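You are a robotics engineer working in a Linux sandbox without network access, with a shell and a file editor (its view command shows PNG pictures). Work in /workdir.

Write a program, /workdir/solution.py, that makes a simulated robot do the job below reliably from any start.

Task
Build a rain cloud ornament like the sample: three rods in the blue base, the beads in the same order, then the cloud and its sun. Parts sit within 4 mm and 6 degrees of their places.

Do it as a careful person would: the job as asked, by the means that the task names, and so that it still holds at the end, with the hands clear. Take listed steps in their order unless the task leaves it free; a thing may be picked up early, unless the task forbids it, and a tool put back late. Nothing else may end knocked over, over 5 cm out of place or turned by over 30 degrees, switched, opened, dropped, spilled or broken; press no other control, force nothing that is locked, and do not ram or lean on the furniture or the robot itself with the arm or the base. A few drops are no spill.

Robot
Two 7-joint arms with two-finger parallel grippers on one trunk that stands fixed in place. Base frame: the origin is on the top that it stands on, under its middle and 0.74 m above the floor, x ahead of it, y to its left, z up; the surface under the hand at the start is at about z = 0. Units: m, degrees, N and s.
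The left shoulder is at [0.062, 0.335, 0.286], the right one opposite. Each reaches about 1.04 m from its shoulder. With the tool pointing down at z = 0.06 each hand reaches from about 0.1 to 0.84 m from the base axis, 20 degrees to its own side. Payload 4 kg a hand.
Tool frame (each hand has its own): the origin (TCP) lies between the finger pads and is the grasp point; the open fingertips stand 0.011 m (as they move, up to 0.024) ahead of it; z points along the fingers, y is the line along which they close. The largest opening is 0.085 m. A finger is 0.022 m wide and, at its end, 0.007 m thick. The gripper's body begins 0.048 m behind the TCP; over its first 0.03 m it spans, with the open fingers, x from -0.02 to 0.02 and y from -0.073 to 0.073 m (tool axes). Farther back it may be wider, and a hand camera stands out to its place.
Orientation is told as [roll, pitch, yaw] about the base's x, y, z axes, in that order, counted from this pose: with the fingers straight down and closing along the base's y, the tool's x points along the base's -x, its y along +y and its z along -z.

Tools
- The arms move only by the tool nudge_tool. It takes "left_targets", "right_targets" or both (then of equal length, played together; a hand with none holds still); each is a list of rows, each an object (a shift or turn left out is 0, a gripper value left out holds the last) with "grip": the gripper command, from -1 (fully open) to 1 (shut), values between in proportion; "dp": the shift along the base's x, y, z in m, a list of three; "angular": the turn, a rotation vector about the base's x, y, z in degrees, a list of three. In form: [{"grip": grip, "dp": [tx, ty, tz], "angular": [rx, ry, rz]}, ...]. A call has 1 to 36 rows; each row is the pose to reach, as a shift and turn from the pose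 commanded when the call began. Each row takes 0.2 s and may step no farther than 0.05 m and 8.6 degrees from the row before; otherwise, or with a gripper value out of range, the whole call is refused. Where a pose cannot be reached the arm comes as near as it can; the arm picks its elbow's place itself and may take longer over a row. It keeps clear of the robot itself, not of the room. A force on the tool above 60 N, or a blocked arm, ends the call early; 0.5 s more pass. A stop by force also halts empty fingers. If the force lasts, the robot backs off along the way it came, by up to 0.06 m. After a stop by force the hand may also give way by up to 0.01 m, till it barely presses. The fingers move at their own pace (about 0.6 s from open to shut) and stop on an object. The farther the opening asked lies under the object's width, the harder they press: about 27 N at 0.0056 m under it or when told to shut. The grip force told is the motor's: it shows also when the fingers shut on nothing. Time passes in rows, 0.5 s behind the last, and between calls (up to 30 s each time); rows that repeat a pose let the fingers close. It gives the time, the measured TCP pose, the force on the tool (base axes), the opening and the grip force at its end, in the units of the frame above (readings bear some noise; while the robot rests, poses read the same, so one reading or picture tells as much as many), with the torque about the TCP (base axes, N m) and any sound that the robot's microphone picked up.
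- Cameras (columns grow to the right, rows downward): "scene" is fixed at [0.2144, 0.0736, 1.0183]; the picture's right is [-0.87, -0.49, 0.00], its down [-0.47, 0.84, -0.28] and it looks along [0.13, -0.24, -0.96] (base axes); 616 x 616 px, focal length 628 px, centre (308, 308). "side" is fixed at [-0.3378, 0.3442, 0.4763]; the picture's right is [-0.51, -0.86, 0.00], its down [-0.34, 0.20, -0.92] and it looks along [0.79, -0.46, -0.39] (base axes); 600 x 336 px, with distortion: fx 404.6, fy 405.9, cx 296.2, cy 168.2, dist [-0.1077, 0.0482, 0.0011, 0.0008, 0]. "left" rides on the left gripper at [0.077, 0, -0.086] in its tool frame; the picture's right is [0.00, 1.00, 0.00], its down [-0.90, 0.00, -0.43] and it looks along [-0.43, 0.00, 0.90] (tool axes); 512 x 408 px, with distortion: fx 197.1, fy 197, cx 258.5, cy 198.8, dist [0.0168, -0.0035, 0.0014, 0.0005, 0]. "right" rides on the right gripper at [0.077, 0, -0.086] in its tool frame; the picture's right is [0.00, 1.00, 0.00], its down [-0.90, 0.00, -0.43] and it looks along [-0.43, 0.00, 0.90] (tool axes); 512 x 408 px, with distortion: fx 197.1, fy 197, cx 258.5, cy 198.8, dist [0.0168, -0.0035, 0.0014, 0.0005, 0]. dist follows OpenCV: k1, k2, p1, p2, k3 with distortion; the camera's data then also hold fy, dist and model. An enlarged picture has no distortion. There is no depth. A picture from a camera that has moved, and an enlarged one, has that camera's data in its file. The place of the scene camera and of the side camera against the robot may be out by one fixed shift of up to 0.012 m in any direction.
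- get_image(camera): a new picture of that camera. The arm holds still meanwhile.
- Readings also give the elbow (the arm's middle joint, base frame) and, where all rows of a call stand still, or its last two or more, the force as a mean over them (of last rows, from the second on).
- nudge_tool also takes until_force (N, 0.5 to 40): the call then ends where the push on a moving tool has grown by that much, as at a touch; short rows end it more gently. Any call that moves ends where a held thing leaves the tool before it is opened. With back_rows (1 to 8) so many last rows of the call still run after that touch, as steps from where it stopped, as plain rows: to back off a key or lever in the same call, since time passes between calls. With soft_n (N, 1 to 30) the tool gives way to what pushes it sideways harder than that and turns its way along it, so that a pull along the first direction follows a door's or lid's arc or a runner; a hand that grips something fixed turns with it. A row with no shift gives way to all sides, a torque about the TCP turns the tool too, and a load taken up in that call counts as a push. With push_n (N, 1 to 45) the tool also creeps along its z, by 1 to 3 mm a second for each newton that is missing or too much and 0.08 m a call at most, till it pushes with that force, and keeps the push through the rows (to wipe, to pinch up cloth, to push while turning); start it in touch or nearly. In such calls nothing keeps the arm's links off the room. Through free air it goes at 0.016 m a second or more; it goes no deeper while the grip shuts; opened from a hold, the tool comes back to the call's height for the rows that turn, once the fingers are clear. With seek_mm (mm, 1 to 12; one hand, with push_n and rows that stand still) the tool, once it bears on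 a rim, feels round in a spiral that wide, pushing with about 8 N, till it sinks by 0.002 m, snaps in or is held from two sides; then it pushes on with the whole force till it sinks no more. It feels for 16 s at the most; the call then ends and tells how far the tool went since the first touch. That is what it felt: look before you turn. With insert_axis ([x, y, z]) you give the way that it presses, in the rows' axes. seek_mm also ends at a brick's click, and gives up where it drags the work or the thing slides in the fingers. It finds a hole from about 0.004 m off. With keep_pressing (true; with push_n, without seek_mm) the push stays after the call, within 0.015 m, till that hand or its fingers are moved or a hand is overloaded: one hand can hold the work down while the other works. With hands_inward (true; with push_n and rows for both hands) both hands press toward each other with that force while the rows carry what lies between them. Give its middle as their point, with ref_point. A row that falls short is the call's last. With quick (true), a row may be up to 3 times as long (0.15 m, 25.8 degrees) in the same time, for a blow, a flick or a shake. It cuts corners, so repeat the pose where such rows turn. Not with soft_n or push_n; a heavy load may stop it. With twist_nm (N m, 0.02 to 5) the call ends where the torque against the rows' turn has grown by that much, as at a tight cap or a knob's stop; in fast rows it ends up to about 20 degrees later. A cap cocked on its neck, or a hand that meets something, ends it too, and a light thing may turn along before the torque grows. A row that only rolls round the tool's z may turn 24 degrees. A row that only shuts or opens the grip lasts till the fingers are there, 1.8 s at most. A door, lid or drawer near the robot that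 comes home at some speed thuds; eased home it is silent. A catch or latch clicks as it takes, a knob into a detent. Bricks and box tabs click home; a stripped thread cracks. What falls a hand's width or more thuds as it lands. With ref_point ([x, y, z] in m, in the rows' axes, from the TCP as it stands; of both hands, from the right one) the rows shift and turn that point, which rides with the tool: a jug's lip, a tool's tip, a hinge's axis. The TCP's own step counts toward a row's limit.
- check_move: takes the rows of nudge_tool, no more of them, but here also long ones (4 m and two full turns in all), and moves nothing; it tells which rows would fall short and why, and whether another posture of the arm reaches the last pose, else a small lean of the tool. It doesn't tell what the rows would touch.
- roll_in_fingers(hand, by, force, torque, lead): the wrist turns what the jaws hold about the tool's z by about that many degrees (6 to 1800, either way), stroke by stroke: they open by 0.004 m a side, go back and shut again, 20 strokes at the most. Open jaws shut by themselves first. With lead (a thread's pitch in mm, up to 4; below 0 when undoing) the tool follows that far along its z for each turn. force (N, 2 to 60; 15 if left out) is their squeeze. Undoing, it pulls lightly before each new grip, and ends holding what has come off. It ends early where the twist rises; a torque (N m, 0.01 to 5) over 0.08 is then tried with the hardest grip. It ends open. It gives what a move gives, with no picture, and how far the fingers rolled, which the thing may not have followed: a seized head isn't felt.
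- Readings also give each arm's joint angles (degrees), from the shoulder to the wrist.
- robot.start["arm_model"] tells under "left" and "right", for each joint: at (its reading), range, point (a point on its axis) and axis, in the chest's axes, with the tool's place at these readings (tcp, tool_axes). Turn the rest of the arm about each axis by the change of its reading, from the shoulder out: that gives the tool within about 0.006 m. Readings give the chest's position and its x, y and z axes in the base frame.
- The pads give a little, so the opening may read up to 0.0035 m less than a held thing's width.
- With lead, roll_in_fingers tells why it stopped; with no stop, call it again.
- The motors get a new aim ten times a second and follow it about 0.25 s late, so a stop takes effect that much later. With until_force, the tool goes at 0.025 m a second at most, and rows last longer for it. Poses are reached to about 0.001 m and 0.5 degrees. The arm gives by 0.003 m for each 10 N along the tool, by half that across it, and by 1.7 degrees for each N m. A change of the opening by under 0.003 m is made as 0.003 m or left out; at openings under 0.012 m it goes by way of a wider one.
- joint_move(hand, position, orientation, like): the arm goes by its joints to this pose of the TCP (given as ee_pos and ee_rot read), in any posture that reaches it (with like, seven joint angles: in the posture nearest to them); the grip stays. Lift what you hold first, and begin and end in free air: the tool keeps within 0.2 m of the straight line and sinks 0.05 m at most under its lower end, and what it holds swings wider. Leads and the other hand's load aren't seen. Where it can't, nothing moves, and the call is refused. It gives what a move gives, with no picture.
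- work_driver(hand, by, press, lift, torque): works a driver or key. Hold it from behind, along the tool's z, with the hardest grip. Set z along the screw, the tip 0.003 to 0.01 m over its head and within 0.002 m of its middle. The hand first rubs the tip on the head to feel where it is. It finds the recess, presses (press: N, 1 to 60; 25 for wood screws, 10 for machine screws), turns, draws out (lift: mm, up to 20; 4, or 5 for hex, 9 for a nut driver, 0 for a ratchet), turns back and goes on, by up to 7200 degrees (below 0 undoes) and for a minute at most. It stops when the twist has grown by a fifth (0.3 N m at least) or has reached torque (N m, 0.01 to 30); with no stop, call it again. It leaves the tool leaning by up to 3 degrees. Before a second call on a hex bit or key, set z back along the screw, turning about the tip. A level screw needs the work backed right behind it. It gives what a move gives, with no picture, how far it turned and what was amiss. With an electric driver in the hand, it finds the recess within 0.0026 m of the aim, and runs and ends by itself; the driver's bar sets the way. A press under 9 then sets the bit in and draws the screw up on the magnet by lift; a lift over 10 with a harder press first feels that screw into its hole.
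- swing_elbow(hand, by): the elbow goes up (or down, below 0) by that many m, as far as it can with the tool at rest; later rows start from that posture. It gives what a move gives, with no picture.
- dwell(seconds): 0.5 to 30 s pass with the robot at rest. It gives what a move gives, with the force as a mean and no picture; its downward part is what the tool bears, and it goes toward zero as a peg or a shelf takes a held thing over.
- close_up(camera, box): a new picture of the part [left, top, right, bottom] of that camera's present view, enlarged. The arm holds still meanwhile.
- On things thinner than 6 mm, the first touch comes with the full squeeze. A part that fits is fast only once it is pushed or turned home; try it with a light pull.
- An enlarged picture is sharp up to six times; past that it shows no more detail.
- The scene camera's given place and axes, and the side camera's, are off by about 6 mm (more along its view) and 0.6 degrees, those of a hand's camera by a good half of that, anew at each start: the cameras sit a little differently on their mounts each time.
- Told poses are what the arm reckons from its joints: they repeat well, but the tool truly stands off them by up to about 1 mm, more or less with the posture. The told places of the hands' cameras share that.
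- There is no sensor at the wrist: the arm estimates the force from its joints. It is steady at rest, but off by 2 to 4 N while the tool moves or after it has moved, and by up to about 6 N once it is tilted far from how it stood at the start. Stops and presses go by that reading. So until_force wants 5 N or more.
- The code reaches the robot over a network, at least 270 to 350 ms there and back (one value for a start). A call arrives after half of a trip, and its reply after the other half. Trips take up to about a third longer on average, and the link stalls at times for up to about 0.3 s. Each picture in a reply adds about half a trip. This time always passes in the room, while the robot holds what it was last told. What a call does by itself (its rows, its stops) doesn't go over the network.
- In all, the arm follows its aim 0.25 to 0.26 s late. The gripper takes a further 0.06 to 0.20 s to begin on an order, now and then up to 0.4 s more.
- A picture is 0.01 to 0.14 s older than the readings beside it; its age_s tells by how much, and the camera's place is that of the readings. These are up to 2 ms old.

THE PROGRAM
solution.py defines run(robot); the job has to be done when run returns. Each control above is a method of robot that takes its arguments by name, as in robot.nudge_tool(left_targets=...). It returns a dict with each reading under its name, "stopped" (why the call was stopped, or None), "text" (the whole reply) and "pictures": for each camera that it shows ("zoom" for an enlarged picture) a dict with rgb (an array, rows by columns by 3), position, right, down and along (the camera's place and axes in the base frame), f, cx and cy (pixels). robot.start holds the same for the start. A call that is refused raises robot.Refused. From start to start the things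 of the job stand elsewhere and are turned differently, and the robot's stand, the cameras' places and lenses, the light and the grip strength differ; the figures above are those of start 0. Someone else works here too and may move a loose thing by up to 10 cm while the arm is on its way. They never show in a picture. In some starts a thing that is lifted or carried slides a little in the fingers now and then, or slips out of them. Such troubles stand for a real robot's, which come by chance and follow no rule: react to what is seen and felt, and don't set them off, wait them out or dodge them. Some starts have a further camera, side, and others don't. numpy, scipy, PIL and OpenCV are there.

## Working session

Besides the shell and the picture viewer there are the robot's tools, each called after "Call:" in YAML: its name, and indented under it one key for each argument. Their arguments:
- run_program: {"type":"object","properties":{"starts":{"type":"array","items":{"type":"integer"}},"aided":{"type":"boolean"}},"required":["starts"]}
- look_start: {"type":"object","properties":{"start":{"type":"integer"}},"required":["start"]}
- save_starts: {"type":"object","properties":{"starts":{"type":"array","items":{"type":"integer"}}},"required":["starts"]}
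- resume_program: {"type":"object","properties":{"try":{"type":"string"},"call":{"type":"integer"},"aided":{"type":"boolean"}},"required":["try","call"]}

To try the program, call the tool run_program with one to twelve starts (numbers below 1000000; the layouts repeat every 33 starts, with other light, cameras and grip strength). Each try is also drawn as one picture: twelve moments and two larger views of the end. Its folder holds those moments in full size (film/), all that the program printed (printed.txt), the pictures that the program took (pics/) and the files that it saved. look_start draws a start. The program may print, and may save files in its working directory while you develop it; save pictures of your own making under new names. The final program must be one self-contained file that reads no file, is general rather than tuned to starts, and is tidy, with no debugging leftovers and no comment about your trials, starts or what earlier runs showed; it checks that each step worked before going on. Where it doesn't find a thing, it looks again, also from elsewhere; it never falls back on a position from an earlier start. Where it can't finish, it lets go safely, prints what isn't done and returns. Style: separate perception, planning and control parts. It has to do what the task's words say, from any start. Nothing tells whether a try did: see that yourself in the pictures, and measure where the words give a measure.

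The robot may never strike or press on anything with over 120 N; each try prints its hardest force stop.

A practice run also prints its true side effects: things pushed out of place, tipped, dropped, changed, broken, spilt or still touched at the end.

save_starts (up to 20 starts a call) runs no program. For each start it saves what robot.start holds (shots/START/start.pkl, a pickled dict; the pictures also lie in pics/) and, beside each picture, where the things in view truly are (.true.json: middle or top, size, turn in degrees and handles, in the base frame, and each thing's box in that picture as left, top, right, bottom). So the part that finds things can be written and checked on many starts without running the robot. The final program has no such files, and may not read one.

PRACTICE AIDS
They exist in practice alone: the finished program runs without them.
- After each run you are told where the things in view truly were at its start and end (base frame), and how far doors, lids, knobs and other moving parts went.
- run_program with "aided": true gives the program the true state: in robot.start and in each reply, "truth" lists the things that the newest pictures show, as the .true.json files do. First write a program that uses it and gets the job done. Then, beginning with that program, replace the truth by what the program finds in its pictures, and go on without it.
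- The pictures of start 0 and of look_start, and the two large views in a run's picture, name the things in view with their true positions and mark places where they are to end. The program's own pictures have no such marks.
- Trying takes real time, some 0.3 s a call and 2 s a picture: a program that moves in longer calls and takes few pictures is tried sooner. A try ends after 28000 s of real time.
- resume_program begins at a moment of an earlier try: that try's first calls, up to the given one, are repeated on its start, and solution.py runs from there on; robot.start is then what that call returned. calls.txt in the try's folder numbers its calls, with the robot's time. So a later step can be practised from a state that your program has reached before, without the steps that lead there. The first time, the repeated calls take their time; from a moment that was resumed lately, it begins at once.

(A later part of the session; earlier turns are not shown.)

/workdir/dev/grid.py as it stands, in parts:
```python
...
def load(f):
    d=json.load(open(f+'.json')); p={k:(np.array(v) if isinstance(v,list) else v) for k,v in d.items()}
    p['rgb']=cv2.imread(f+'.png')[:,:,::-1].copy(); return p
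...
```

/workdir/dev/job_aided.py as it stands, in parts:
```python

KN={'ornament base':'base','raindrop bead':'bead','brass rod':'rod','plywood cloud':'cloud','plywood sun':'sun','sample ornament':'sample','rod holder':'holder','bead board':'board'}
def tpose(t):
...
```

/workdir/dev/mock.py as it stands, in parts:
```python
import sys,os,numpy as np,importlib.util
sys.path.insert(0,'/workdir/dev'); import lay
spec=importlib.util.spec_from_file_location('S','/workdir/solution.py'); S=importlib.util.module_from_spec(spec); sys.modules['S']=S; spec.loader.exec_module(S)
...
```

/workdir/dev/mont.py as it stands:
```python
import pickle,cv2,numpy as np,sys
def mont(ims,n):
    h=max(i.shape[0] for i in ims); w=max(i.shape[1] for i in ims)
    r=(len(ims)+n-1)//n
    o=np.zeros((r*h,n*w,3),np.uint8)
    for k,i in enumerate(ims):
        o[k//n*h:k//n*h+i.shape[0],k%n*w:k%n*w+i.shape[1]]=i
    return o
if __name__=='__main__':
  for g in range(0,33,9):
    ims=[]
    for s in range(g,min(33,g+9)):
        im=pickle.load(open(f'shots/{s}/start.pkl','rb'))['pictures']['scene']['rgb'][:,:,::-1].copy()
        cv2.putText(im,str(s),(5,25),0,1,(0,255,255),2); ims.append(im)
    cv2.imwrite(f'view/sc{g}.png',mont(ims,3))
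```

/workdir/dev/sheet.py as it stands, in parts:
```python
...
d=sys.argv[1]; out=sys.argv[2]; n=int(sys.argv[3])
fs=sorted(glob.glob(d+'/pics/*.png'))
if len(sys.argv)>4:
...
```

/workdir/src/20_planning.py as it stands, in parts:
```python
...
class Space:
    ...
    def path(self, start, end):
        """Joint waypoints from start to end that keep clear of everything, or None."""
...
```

```bash
cd /workdir; for s in 0 8 20 21 22; do echo == $s; grep -B3 -E "LOST|MOVED" runs/007_start$s/notes.txt | cut -c1-230; done; echo; head -12 runs/007_start0/notes.txt; echo ...; tail -34 runs/007_start22/notes.txt | cut -c1-150
```

```text
== 0
[219 t=472 cpu=3] grip 21.1 err [5.9 5.6 9.6] F [ 5.  -0.3 13.1] [ 8.8  4.1 17.5]
[220 t=473 cpu=3] stopped nudge_tool stopped in row 3 (right hand): the held thing left the tool; the commanded pose is now the measured one
[220 t=473 cpu=3] lifted w 0.0 (array([  7.1,  -3.2, -45.3]), 0) F [ 0.  -0.2  0. ]
[224 t=482 cpu=3] LOST bead [{'name': 'raindrop bead', 'centre': [0.344, -0.037, 0.014], 'size': [0.025, 0.025, 0.027], 'yaw': -80.0, 'tilt': 0, 'foot_top_z': [0.0, 0.027]}]
== 8
[196 t=432 cpu=3] grip 7.6 err [-1.9 -5.4 13.1] F [-1.4  0.6 20. ] [-9.3 -2.7 33. ]
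[197 t=433 cpu=3] stopped nudge_tool stopped in row 3 (left hand): the held thing left the tool; the commanded pose is now the measured one
[197 t=433 cpu=3] lifted w 0.0 (array([ 10.3,  38. , -41.5]), 111) F [-0.6  1.  -0.8]
[200 t=443 cpu=3] LOST bead [{'name': 'raindrop bead', 'centre': [0.356, 0.18, 0.01], 'size': [0.025, 0.025, 0.027], 'yaw': 134.0, 'tilt': 110, 'foot_top_z': [-0.01, 0.03]}, {'name': 'raindrop bead', 'centre': [0.261, 0.16, 0.026]
--
[249 t=553 cpu=3] plan bead left 2.31 tilt 14 lift 0.0
[254 t=564 cpu=3] grip 0.0 err [ 0.4  0.2 -0.2] F [0.4 1.6 0.8] [0.6 1.5 1. ]
[255 t=566 cpu=3] lifted w 0.0 (array([ 96.4,  -8.8, -49.4]), 0) F [-0.7  0.  -0.1]
[258 t=571 cpu=3] LOST bead [{'name': 'raindrop bead', 'centre': [0.403, 0.268, 0.014], 'size': [0.025, 0.025, 0.027], 'yaw': -97.0, 'tilt': 0, 'foot_top_z': [0.0, 0.027]}, {'name': 'raindrop bead', 'centre': [0.261, 0.16, 0.026],
[258 t=571 cpu=3] plan bead right 2.29 tilt 28 lift 0.0
[263 t=581 cpu=3] MOVED bead [0.254, 0.163, 0.012] [{'name': 'raindrop bead', 'centre': [0.261, 0.16, 0.026], 'size': [0.025, 0.025, 0.027], 'yaw': 76.0, 'tilt': 0, 'foot_top_z': [0.012, 0.039]}]
== 20
[113 t=271 cpu=1] pushed w 5.6 (array([-0.6, -0.4,  0.2]), 1) F [-2.5  0.5 21.4]
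[117 t=275 cpu=1] RESULT rod (array([42.4,  0. , 72. ]), [0.006, 0.138], 0)
[117 t=275 cpu=2] plan bead right 4.88 tilt 14 lift 0.045
[122 t=287 cpu=2] MOVED bead [0.281, 0.217, 0.012] [{'name': 'raindrop bead', 'centre': [0.218, 0.16, 0.026], 'size': [0.025, 0.025, 0.027], 'yaw': 3.0, 'tilt': 0, 'foot_top_z': [0.012, 0.039]}]
--
[172 t=384 cpu=2] lifted w 23.1 (array([-1.9,  1.2, -6.6]), 9) F [ 1.1  2.3 -1.9]
[173 t=385 cpu=2] stopped joint_move stopped (right hand): the held thing left the tool; the commanded pose is now the measured one
[173 t=385 cpu=2] travel stopped
[177 t=396 cpu=2] LOST bead [{'name': 'raindrop bead', 'centre': [0.186, -0.024, 0.014], 'size': [0.025, 0.025, 0.027], 'yaw': 18.0, 'tilt': 0, 'foot_top_z': [0.0, 0.027]}]
== 21
[63 t=150 cpu=1] lifted w 6.1 (array([ -0.8,  -0.2, -26.2]), 0) F [ 1.7  1.5 -1.7]
[64 t=151 cpu=1] stopped joint_move stopped (right hand): the held thing left the tool; the commanded pose is now the measured one
[64 t=151 cpu=1] travel stopped
[67 t=161 cpu=1] LOST rod [{'name': 'brass rod', 'centre': [0.284, -0.3, 0.076], 'size': [0.006, 0.006, 0.132], 'yaw': -70.0, 'tilt': 2, 'foot_top_z': [0.01, 0.142]}]
== 22
[194 t=376 cpu=2] grip 20.4 err [-0.2 -1.7 10.6] F [-3.5  1.9 19.9] [-6.3  3.4 24.3]
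[195 t=377 cpu=2] stopped nudge_tool stopped in row 3 (left hand): the held thing left the tool; the commanded pose is now the measured one
[195 t=377 cpu=2] lifted w 0.0 (array([ 10.3,   1. , -40.9]), 0) F [-2.  -0.4 -1.1]
[199 t=387 cpu=3] LOST bead [{'name': 'raindrop bead', 'centre': [0.292, -0.043, 0.014], 'size': [0.025, 0.025, 0.027], 'yaw': 69.0, 'tilt': 0, 'foot_top_z': [0.0, 0.027]}]
--
[313 t=590 cpu=4] grip 20.0 err [-1.  -0.7 11.2] F [-4.8  1.8 21.5] [-7.2  2.9 24.9]
[314 t=592 cpu=4] stopped nudge_tool stopped in row 3 (left hand): the held thing left the tool; the commanded pose is now the measured one
[314 t=592 cpu=4] lifted w 0.0 (array([  5.7,   0.4, -41. ]), 0) F [-2.5 -0.4 -2.3]
[318 t=601 cpu=4] LOST bead [{'name': 'raindrop bead', 'centre': [0.298, -0.042, 0.014], 'size': [0.025, 0.025, 0.027], 'yaw': 68.0, 'tilt': 0, 'foot_top_z': [0.0, 0.027]}]
--
[324 t=615 cpu=4] grip 20.8 err [-1.  -1.1 10.7] F [-1.9  2.7 19.6] [-6.2  3.7 23.9]
[325 t=616 cpu=4] stopped nudge_tool stopped in row 3 (left hand): the held thing left the tool; the commanded pose is now the measured one
[325 t=616 cpu=4] lifted w 0.0 (array([  7.9,   1.4, -48.5]), 0) F [-2.1  0.5 -1. ]
[329 t=626 cpu=4] LOST bead [{'name': 'raindrop bead', 'centre': [0.306, -0.041, 0.014], 'size': [0.025, 0.025, 0.027], 'yaw': 92.0, 'tilt': 0, 'foot_top_z': [0.0, 0.027]}]
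--
[335 t=640 cpu=4] grip 0.0 err [ 0.5 -0.3 10.1] F [ 1.   2.1 18.7] [-0.7  4.  24.3]
[336 t=642 cpu=4] stopped nudge_tool stopped in row 3 (left hand): the held thing left the tool; the commanded pose is now the measured one
[336 t=642 cpu=4] lifted w 0.0 (array([-10.4, -32.3, -41.9]), 0) F [ 1.2  0.  -1.5]
[340 t=651 cpu=4] LOST bead [{'name': 'raindrop bead', 'centre': [0.295, -0.073, 0.014], 'size': [0.025, 0.025, 0.027], 'yaw': -146.0, 'tilt': 0, 'foot_top_z': [0.0, 0.027]}]

[56 t=136 cpu=1] plan rod right 0.65 tilt 20 lift 0.0
[62 t=147 cpu=1] grip 5.6 err [ 0.2 -0.4 -0.1] F [-0.1  0.5 -0.2] [-0.3  0.3  0. ]
[63 t=149 cpu=1] lifted w 5.6 (array([-0.5,  0.8,  0.3]), 0) F [ 1.  -1.4 -1.5]
[68 t=162 cpu=1] staged w 5.6 (array([-0.4,  0.1,  0.4]), 0) F [-1.5  2.3 -1.6]
[71 t=167 cpu=1] entry 17.6 [ 0.4  2.7 -0.2] True
[72 t=171 cpu=1] stopped nudge_tool stopped in row 13 (right hand): the force on the tool changed by as much as was asked; the commanded pose now lies on the row's line, as far along as the tool got
[72 t=171 cpu=1] seat -0.2 [-0.4  2.9  0.9] False
[73 t=172 cpu=1] seated w 5.6 (array([-0.1, -0.7,  0.2]), 0) F [-0.4  2.9  0.9]
[73 t=172 cpu=1] [-0.6, 2.8, 0.8]
[74 t=174 cpu=1] pushed -1.3 [-4.5 -0.6 19. ]
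[74 t=174 cpu=1] pushed w 5.6 (array([-1.5, -2.1,  1.3]), 2) F [-4.5 -0.6 19. ]
[78 t=179 cpu=1] RESULT rod (array([ 0., -0., 72.]), [0.006, 0.138], 1)
...
[336 t=642 cpu=4] stopped nudge_tool stopped in row 3 (left hand): the held thing left the tool; the commanded pose is now the measured one
[336 t=642 cpu=4] lifted w 0.0 (array([-10.4, -32.3, -41.9]), 0) F [ 1.2  0.  -1.5]
[340 t=651 cpu=4] LOST bead [{'name': 'raindrop bead', 'centre': [0.295, -0.073, 0.014], 'size': [0.025, 0.025, 0.027], 'yaw': -146.0, 'tilt': 0, 'foo
[340 t=651 cpu=4] plan bead left 2.33 tilt 28 lift 0.0
[346 t=665 cpu=4] grip 24.8 err [0.2 0.1 0.1] F [1.  0.6 1.9] [1.  0.5 1.7]
[347 t=666 cpu=4] lifted w 24.8 (array([-0.4, -0.1,  0.1]), 1) F [ 1.3  0.2 -1.9]
[353 t=682 cpu=4] staged w 24.8 (array([0.7, 0.1, 0.7]), 0) F [ 0.6 -0.4  0.2]
[356 t=687 cpu=4] entry 46.9 [-1.6 -0.6  1.1] True
[357 t=689 cpu=4] down 7.9 [-0.9  0.5  1.1] True
[358 t=691 cpu=4] seat -0.0 [-0.1  0.3  4.6] True
[359 t=692 cpu=4] seated w 24.8 (array([ 0.5, -0.4, -0.5]), 0) F [-0.1  0.3  4.6]
[359 t=692 cpu=4] [-0.1, 0.3, 4.7]
[363 t=696 cpu=4] RESULT bead (array([41., -0., 98.]), [0.084, 0.111], 0)
[365 t=704 cpu=4] plan cloud right 3.02 tilt 12 lift -0.0
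[370 t=714 cpu=4] grip 14.4 err [-0.1  0.1 -0.4] F [-0.1  0.3  0. ] [ 0.2 -0.1 -0.3]
[371 t=716 cpu=4] lifted w 14.4 (array([-0. , -0.5,  0.2]), 0) F [ 0.1 -0.9 -1.9]
[376 t=723 cpu=5] staged w 14.4 (array([-0.2, -0.8,  0.2]), 1) F [ 0.4 -1.6 -0.4]
[379 t=728 cpu=5] entry 5.4 [1.4 0.6 1.6] True
[380 t=730 cpu=5] stopped nudge_tool stopped in row 7 (right hand): the force on the tool changed by as much as was asked; the commanded pose now lies
[380 t=730 cpu=5] seat -4.1 [ 0.5 -0.7  2. ] False
[381 t=731 cpu=5] seated w 14.4 (array([-0.2, -0. ,  0.1]), 0) F [ 0.5 -0.7  2. ]
[381 t=731 cpu=5] [0.5, -0.7, 1.7]
[382 t=733 cpu=5] pushed -4.3 [ 0.1 -1.7 19.4]
[382 t=733 cpu=5] pushed w 14.4 (array([ 0.3, -0.5,  0.3]), 1) F [ 0.1 -1.7 19.4]
[386 t=738 cpu=5] RESULT cloud (array([ -0. ,  -1.4, 151. ]), [0.122, 0.18], 1)
[386 t=738 cpu=5] plan sun right 1.92 tilt 12 lift 0.0
[392 t=752 cpu=5] grip 6.0 err [-0.3  0.6  0.3] F [ 0.3 -1.4  1.3] [ 0.4 -1.3  1.4]
[393 t=753 cpu=5] lifted w 6.0 (array([-0., -0.,  0.]), 0) F [ 0.8 -0.4 -1.8]
[399 t=764 cpu=5] staged w 6.0 (array([-1.2, -0.2, -0.9]), 0) F [0.1 0.  1.9]
[402 t=769 cpu=5] stopped nudge_tool stopped in row 5 (right hand): the force on the tool changed by as much as was asked; the commanded pose now lies
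[402 t=769 cpu=5] entry 10.6 [0.  0.1 1.8] False
[403 t=771 cpu=5] seated w 6.0 (array([-0.9, -0.4, -0.6]), 0) F [0.  0.1 1.8]
[403 t=771 cpu=5] [0.1, 0.1, 1.7]
[407 t=775 cpu=5] RESULT sun (array([ 29.7,  -1. , 180. ]), [0.145, 0.214], 41)
```

```bash
cd /workdir && python - <<'EOF'
import pickle,numpy as np
np.set_printoptions(precision=2,suppress=True,linewidth=200)
for s in (10,13,20,23):
    c=pickle.load(open(f'runs/007_start{s}/calls.pkl','rb'))
    a=c[-1]['args']; h=a['hand']; r=[x['reply'] for x in c if 'clock' in x['reply']][-1]
    print(s,h,r[h+'_joint angles'],np.round(a['like']),r[h+'_ee_pos'],np.array(a['position']))
c=pickle.load(open(f'runs/007_start0/calls.pkl','rb'))
last=c[0]['reply']
n=0
for x in c[1:]:
    r=x['reply']
    if 'clock' not in r: continue
    if x['name']=='joint_move' and n<14:
        h=x['args']['hand']; n+=1
        print(np.round(np.subtract(x['args']['like'],last[h+'_joint angles'])),round(r['clock']-last['clock'],1),r['text'][:60].replace('\n',' '))
    last=r
EOF
```

```text
10 left [64.3, 55.3, -1.2, 47.5, -0.7, 57.4, 5.2] [76. 62. -0. 28. -0. 69.  0.] [0.3734, -0.3588, 0.1641] [ 0.25 -0.44  0.19]
13 left [58.3, 63.3, -1.1, 26.5, 1.6, 70.1, -2.0] [ 65.  48.  -0.  28.  22. 101.  69.] [0.4777, -0.348, 0.1852] [ 0.43 -0.19  0.35]
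20 right [15.0, 25.5, 0.2, 102.1, -34.5, 56.0, 107.6] [  68.   26.    0.  101.   23.   72. -139.] [0.4461, -0.0761, 0.1999] [ 0.3  -0.05  0.2 ]
23 right [20.9, 17.0, 2.3, 115.0, 22.0, 56.6, -122.4] [ 20.  14.   0. 124. -17.  57. 145.] [0.3974, -0.3175, 0.1868] [ 0.26 -0.18  0.17]
[  5.  -1.  21.   0. -15.  -1.   5.] 2.0 clock: 3.5 left_ee_pos: [0.545, 0.0408, 0.4203] left_ee_rot:
[   1.  -45.    2.   53.   -1.   -7. -149.] 8.5 clock: 12.0 left_ee_pos: [0.2896, 0.1931, 0.4771] left_ee_ro
[-72.   0.  -1.  -0.  -0.   0.  -0.] 4.1 clock: 16.1 left_ee_pos: [0.2642, 0.5015, 0.4765] left_ee_ro
[-38.  -7. -65.  -2.  22.  -4. -14.] 3.9 clock: 21.6 left_ee_pos: [0.2644, 0.5013, 0.4765] left_ee_ro
[  0. -22.  -0.  15.   0.   8. 163.] 9.3 clock: 30.9 left_ee_pos: [0.2644, 0.5013, 0.4765] left_ee_ro
[-24. -20.   4.  20.   0.   0.  -1.] 2.2 clock: 33.1 left_ee_pos: [0.2644, 0.5013, 0.4766] left_ee_ro
[ 23.   0.  -6.   5.  -1. -10.   0.] 2.4 clock: 35.5 left_ee_pos: [0.3553, 0.3815, 0.4513] left_ee_ro
[51.  0.  1.  0.  0. -0. -0.] 4.3 clock: 39.8 left_ee_pos: [0.2895, 0.137, 0.4515] left_ee_rot
[53. -0.  2.  0.  0.  0. -0.] 4.2 clock: 44.0 left_ee_pos: [0.0601, 0.0301, 0.4511] left_ee_ro
[-57.  -0.   6.  -2.   1.   5.  -1.] 4.8 clock: 48.8 left_ee_pos: [0.3179, 0.2099, 0.4636] left_ee_ro
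[-70.  -0.  -4.  -2.  -0.   5.  -0.] 3.8 clock: 52.6 left_ee_pos: [0.2645, 0.5019, 0.4763] left_ee_ro
[ 28.  20.  -1. -15.  -0. -10.   0.] 2.4 clock: 55.0 left_ee_pos: [0.2646, 0.5019, 0.4764] left_ee_ro
[51. -0.  0.  0. -0. -0.  0.] 4.3 clock: 59.3 left_ee_pos: [0.2646, 0.5018, 0.4763] left_ee_ro
[57. -0.  6.  0.  0. -0. -1.] 4.4 clock: 63.7 left_ee_pos: [0.2646, 0.5019, 0.4763] left_ee_ro
```

```bash
cd /workdir && python - <<'EOF'
import re
for s in (0,8,10,13,20,21,22,23):
    print('==',s); kind=None
    for l in open(f'runs/007_start{s}/notes.txt'):
        if ' plan ' in l: kind=l.split('plan')[1].strip()
        m=re.search(r'(lifted|staged|seated) w ([\d.]+) \(array\(\[(.*?)\]\), (\d+)',l)
        if m and float(m[2])>1:
            v=[float(x) for x in m[3].split(',')]
            if max(map(abs,v))>1.6 or int(m[4])>2: print('  ',l[:5],kind,m[1],m[2],v,m[4])
        if re.search(r'(entry|down) .*False',l) or 'base moved' in l: print('  ',kind,l.strip())
        if 'RESULT cloud' in l: print('  ',l.strip())
EOF
python - <<'EOF'
import pickle
c=pickle.load(open('/workdir/runs/007_start22/calls.pkl','rb'))
print([(i,n['tag']) for i,x in enumerate(c) for n in x['notes'] if i<150 or i>360])
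print([k for k in c[-1]['reply']])
EOF
ls runs/007_start22/pics | head -20 | tr '\n' ' '
```

```text
== 0
   [254  bead right 1.48 tilt 14 lift 0.0 lifted 23.2 [1.0, -1.9, 1.5] 3
   [258  bead right 1.48 tilt 14 lift 0.0 staged 23.2 [-1.4, 0.1, 0.7] 3
   [264  bead right 1.48 tilt 14 lift 0.0 seated 23.2 [-2.0, 0.5, 1.8] 2
   [300  bead left 1.61 tilt 28 lift 0.0 lifted 23.2 [-2.7, -2.3, 0.5] 1
   [305  bead left 1.61 tilt 28 lift 0.0 staged 23.2 [-3.6, -0.9, 1.0] 1
   bead left 1.61 tilt 28 lift 0.0 [308 t=632 cpu=4] entry 80.2 [-0.3 -1.2  1. ] False
   [309  bead left 1.61 tilt 28 lift 0.0 seated 23.2 [-3.4, -0.7, 1.3] 1
   [320  bead left 1.12 tilt 28 lift 0.0 lifted 22.4 [-1.6, -0.6, -8.1] 0
   [325  bead left 1.12 tilt 28 lift 0.0 staged 22.4 [-1.5, -0.7, -7.9] 0
   [331  bead left 1.12 tilt 28 lift 0.0 seated 22.4 [-0.9, 0.4, -7.9] 0
   [357 t=718 cpu=4] RESULT cloud (array([  1.,   0., 151.]), [0.122, 0.18], 0)
== 8
   [125  bead left 3.56 tilt 38 lift 0.0 lifted 23.1 [2.2, 1.2, 0.5] 1
   [131  bead left 3.56 tilt 38 lift 0.0 staged 23.1 [1.7, -0.5, 0.9] 1
   [150  bead left 1.99 tilt 38 lift 0.0 lifted 23.1 [-2.0, -0.9, 0.2] 3
   [157  bead left 1.99 tilt 38 lift 0.0 staged 23.1 [2.3, -0.1, 0.5] 4
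   [163  bead left 1.99 tilt 38 lift 0.0 seated 23.1 [1.6, -0.4, 1.0] 3
   [179  bead left 1.66 tilt 14 lift 0.0 staged 24.1 [-0.1, 2.3, 0.4] 1
   [269  bead right 1.3 tilt 28 lift 0.0 lifted 23.1 [0.7, 0.8, 1.9] 4
   [274  bead right 1.3 tilt 28 lift 0.0 staged 23.1 [0.5, -0.5, 1.9] 5
   [280  bead right 1.3 tilt 28 lift 0.0 seated 23.1 [0.2, -0.6, 2.1] 4
   [352 t=764 cpu=4] RESULT cloud (array([  1. ,   0.1, 151. ]), [0.122, 0.18], 0)
== 10
== 13
== 20
   [128  bead right 4.97 tilt 14 lift 0.045 lifted 24.8 [0.4, -0.1, -3.0] 0
   [133  bead right 4.97 tilt 14 lift 0.045 staged 24.8 [0.3, -0.6, -2.3] 0
   [139  bead right 4.97 tilt 14 lift 0.045 seated 24.8 [-0.1, 0.4, -2.8] 0
   [161  bead right 3.14 tilt 14 lift 0.015 seated 23.1 [0.2, 2.1, 1.3] 1
   [172  bead right 1.98 tilt 14 lift 0.0 lifted 23.1 [-1.9, 1.2, -6.6] 9
== 21
   [63 t rod right 1.06 tilt 20 lift 0.0 lifted 6.1 [-0.8, -0.2, -26.2] 0
   [144  bead left 2.84 tilt 38 lift 0.0 staged 24.4 [-0.7, -0.3, 1.9] 5
   [150  bead left 2.84 tilt 38 lift 0.0 seated 24.9 [-0.9, 0.2, 1.5] 3
   [161  bead left 2.57 tilt 38 lift -0.0 lifted 23.2 [-1.0, -2.3, 0.6] 1
   [165  bead left 2.57 tilt 38 lift -0.0 staged 23.2 [-0.7, -3.0, 0.6] 1
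   [171  bead left 2.57 tilt 38 lift -0.0 seated 23.2 [0.2, -2.6, 1.0] 1
   [211  bead left 1.89 tilt 28 lift 0.0 staged 23.2 [-1.4, -2.0, 0.3] 2
   [233  bead left 1.84 tilt 28 lift 0.0 staged 23.2 [2.1, 1.3, 0.9] 1
   bead left 1.84 tilt 28 lift 0.0 [236 t=440 cpu=3] entry 79.7 [-1.7  0.2  2.4] False
   [277  bead left 1.89 tilt 38 lift 0.0 staged 22.9 [1.3, 0.0, -0.3] 4
   [283  bead left 1.89 tilt 38 lift 0.0 seated 22.9 [0.9, 0.3, 0.0] 3
   [296  bead left 1.75 tilt 28 lift 0.0 lifted 23.2 [0.4, 0.8, 0.7] 3
   [302  bead left 1.75 tilt 28 lift 0.0 staged 23.2 [-0.6, -1.0, 0.5] 3
   [308  bead left 1.75 tilt 28 lift 0.0 seated 23.2 [-2.0, -0.8, 1.2] 2
   [319  bead left 1.11 tilt 28 lift 0.0 lifted 22.9 [-2.6, -1.0, 1.5] 1
   [324  bead left 1.11 tilt 28 lift 0.0 staged 22.9 [-2.6, 0.3, 0.9] 1
   [330  bead left 1.11 tilt 28 lift 0.0 seated 22.9 [-2.8, -0.1, 1.6] 1
   [357 t=660 cpu=4] RESULT cloud (array([  1. ,  -0.2, 151. ]), [0.122, 0.18], 0)
== 22
   [90 t rod left 0.33 tilt 20 lift 0.0 staged 5.6 [0.7, -0.3, -1.7] 0
   bead left 2.96 tilt 38 lift 0.0 [139 t=291 cpu=2] down 95.4 [ 1.6  0.4 -1.2] False
   [140  bead left 2.96 tilt 38 lift 0.0 seated 23.1 [3.4, 3.6, 2.0] 7
   [205  bead left 3.35 tilt 28 lift 0.0 lifted 23.1 [0.3, 1.9, 1.2] 3
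   [209  bead left 3.35 tilt 28 lift 0.0 staged 23.1 [2.4, -0.2, 0.5] 3
   [215  bead left 3.35 tilt 28 lift 0.0 seated 23.1 [2.4, -0.1, 1.3] 3
   [226  bead left 2.12 tilt 28 lift 0.0 lifted 23.1 [2.4, 3.6, 0.2] 2
   [231  bead left 2.12 tilt 28 lift 0.0 staged 23.1 [4.2, -0.5, 0.4] 2
   [237  bead left 2.12 tilt 28 lift 0.0 seated 23.1 [3.6, -0.3, 1.1] 2
   [259  bead left 1.45 tilt 28 lift 0.0 seated 24.8 [0.2, -0.2, 2.0] 2
   [275  bead left 1.81 tilt 28 lift 0.0 staged 24.1 [-0.1, 1.1, 0.5] 15
   bead left 1.81 tilt 28 lift 0.0 [279 t=524 cpu=3] down 97.7 [-1.5  0.4  1.6] False
   [280  bead left 1.81 tilt 28 lift 0.0 seated 24.1 [0.6, 0.6, 0.8] 15
   [386 t=738 cpu=5] RESULT cloud (array([ -0. ,  -1.4, 151. ]), [0.122, 0.18], 1)
   sun right 1.92 tilt 12 lift 0.0 [402 t=769 cpu=5] entry 10.6 [0.  0.1 1.8] False
== 23
[(10, 'survey'), (11, 'survey'), (13, 'survey'), (14, 'survey'), (16, 'survey'), (17, 'survey'), (21, 'survey'), (22, 'survey'), (24, 'survey'), (25, 'survey'), (27, 'survey'), (28, 'survey'), (32, 'sample'), (36, 'base'), (39, 'base'), (42, 'base'), (46, 'base'), (48, 'base'), (53, 'base'), (55, 'holder'), (57, 'cloud'), (63, 'pre_rod'), (69, 'stage_rod'), (70, 'wide_rod'), (80, 'post_rod'), (83, 'pre_rod'), (89, 'stage_rod'), (90, 'wide_rod'), (100, 'post_rod'), (106, 'pre_rod'), (112, 'stage_rod'), (113, 'wide_rod'), (123, 'post_rod'), (128, 'pre_bead'), (134, 'stage_bead'), (135, 'wide_bead'), (144, 'post_bead'), (147, 'pre_bead'), (363, 'post_bead'), (368, 'pre_cloud'), (375, 'stage_cloud'), (376, 'wide_cloud'), (386, 'post_cloud'), (390, 'pre_sun'), (398, 'stage_sun'), (399, 'wide_sun'), (407, 'post_sun'), (409, 'final')]
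['stopped', 'text', '1.90 times; it has an f, cx and cy of its own', 'truth', 'pictures']
000_left.json 000_left.png 000_right.json 000_right.png 000_scene.json 000_scene.png 000_side.json 000_side.png 013_zoom.json 013_zoom.png 014_zoom.json 014_zoom.png 017_zoom.json 017_zoom.png 018_zoom.json 018_zoom.png 020_zoom.json 020_zoom.png 021_zoom.json 021_zoom.png 
```

```bash
cd /workdir && cat > dev/data.py <<'EOF'
import pickle,glob,os,cv2,sys,numpy as np,importlib.util
sys.path.insert(0,'/workdir/dev')
from mont import mont
np.set_printoptions(precision=2,suppress=True,linewidth=200)
KN={'ornament base':'base','raindrop bead':'bead','brass rod':'rod','plywood cloud':'cloud','plywood sun':'sun','sample ornament':'sample','rod holder':'holder','bead board':'board'}
def pics(run,tags=None):
    d=f'/workdir/runs/{run}'; c=pickle.load(open(d+'/calls.pkl','rb'))
    fs=sorted((f for f in glob.glob(d+'/pics/*.png') if not os.path.basename(f).startswith('000')),key=lambda f:int(os.path.basename(f).split('_')[0]))
    out=[]; k=0
    for i,x in enumerate(c[1:],1):
        for name,p in x['reply'].get('pictures',{}).items():
            n={}
            for m in x['notes']: n.update(m)
            if k<len(fs) and (tags is None or n.get('tag') in tags or i in tags):
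                p=dict(p,rgb=cv2.imread(fs[k])[:,:,::-1].copy()); out.append(dict(n,i=i,pic=p,truth=x['reply'].get('truth'),file=fs[k]))
            k+=1
    return out
def sheet(items,n,k=1,name='a'):
    ims=[]
    for e in items:
        im,lab=e if isinstance(e,tuple) else (e['pic']['rgb'],f"{e['i']} {e.get('tag','')}")
        im=cv2.resize(np.ascontiguousarray(im[:,:,::-1]),None,fx=k,fy=k,interpolation=cv2.INTER_AREA); cv2.putText(im,lab,(4,14),0,0.45,(0,0,255),1); ims.append(im)
    cv2.imwrite(f'/workdir/view/{name}.png',mont(ims,n))
def src(*names):
    import types
    m=types.ModuleType('S'); sys.modules['S']=m
    for n in names or sorted(glob.glob('/workdir/src/*.py')):
        exec(compile(open(n).read(),n,'exec'),m.__dict__)
    return m
EOF
cd dev && python - <<'EOF'
from data import *
a=pics('007_start22',['survey']); b=pics('007_start21',['survey'])
sheet(a[2:10]+b[2:10],4,0.85)
a=pics('007_start22',[32,36,55,57,63,69,70,80,128,134,135,144,363,368,376,386,390,398,399,409])
sheet(a,5,0.75,'b')
EOF
```

```text
(no output)
```

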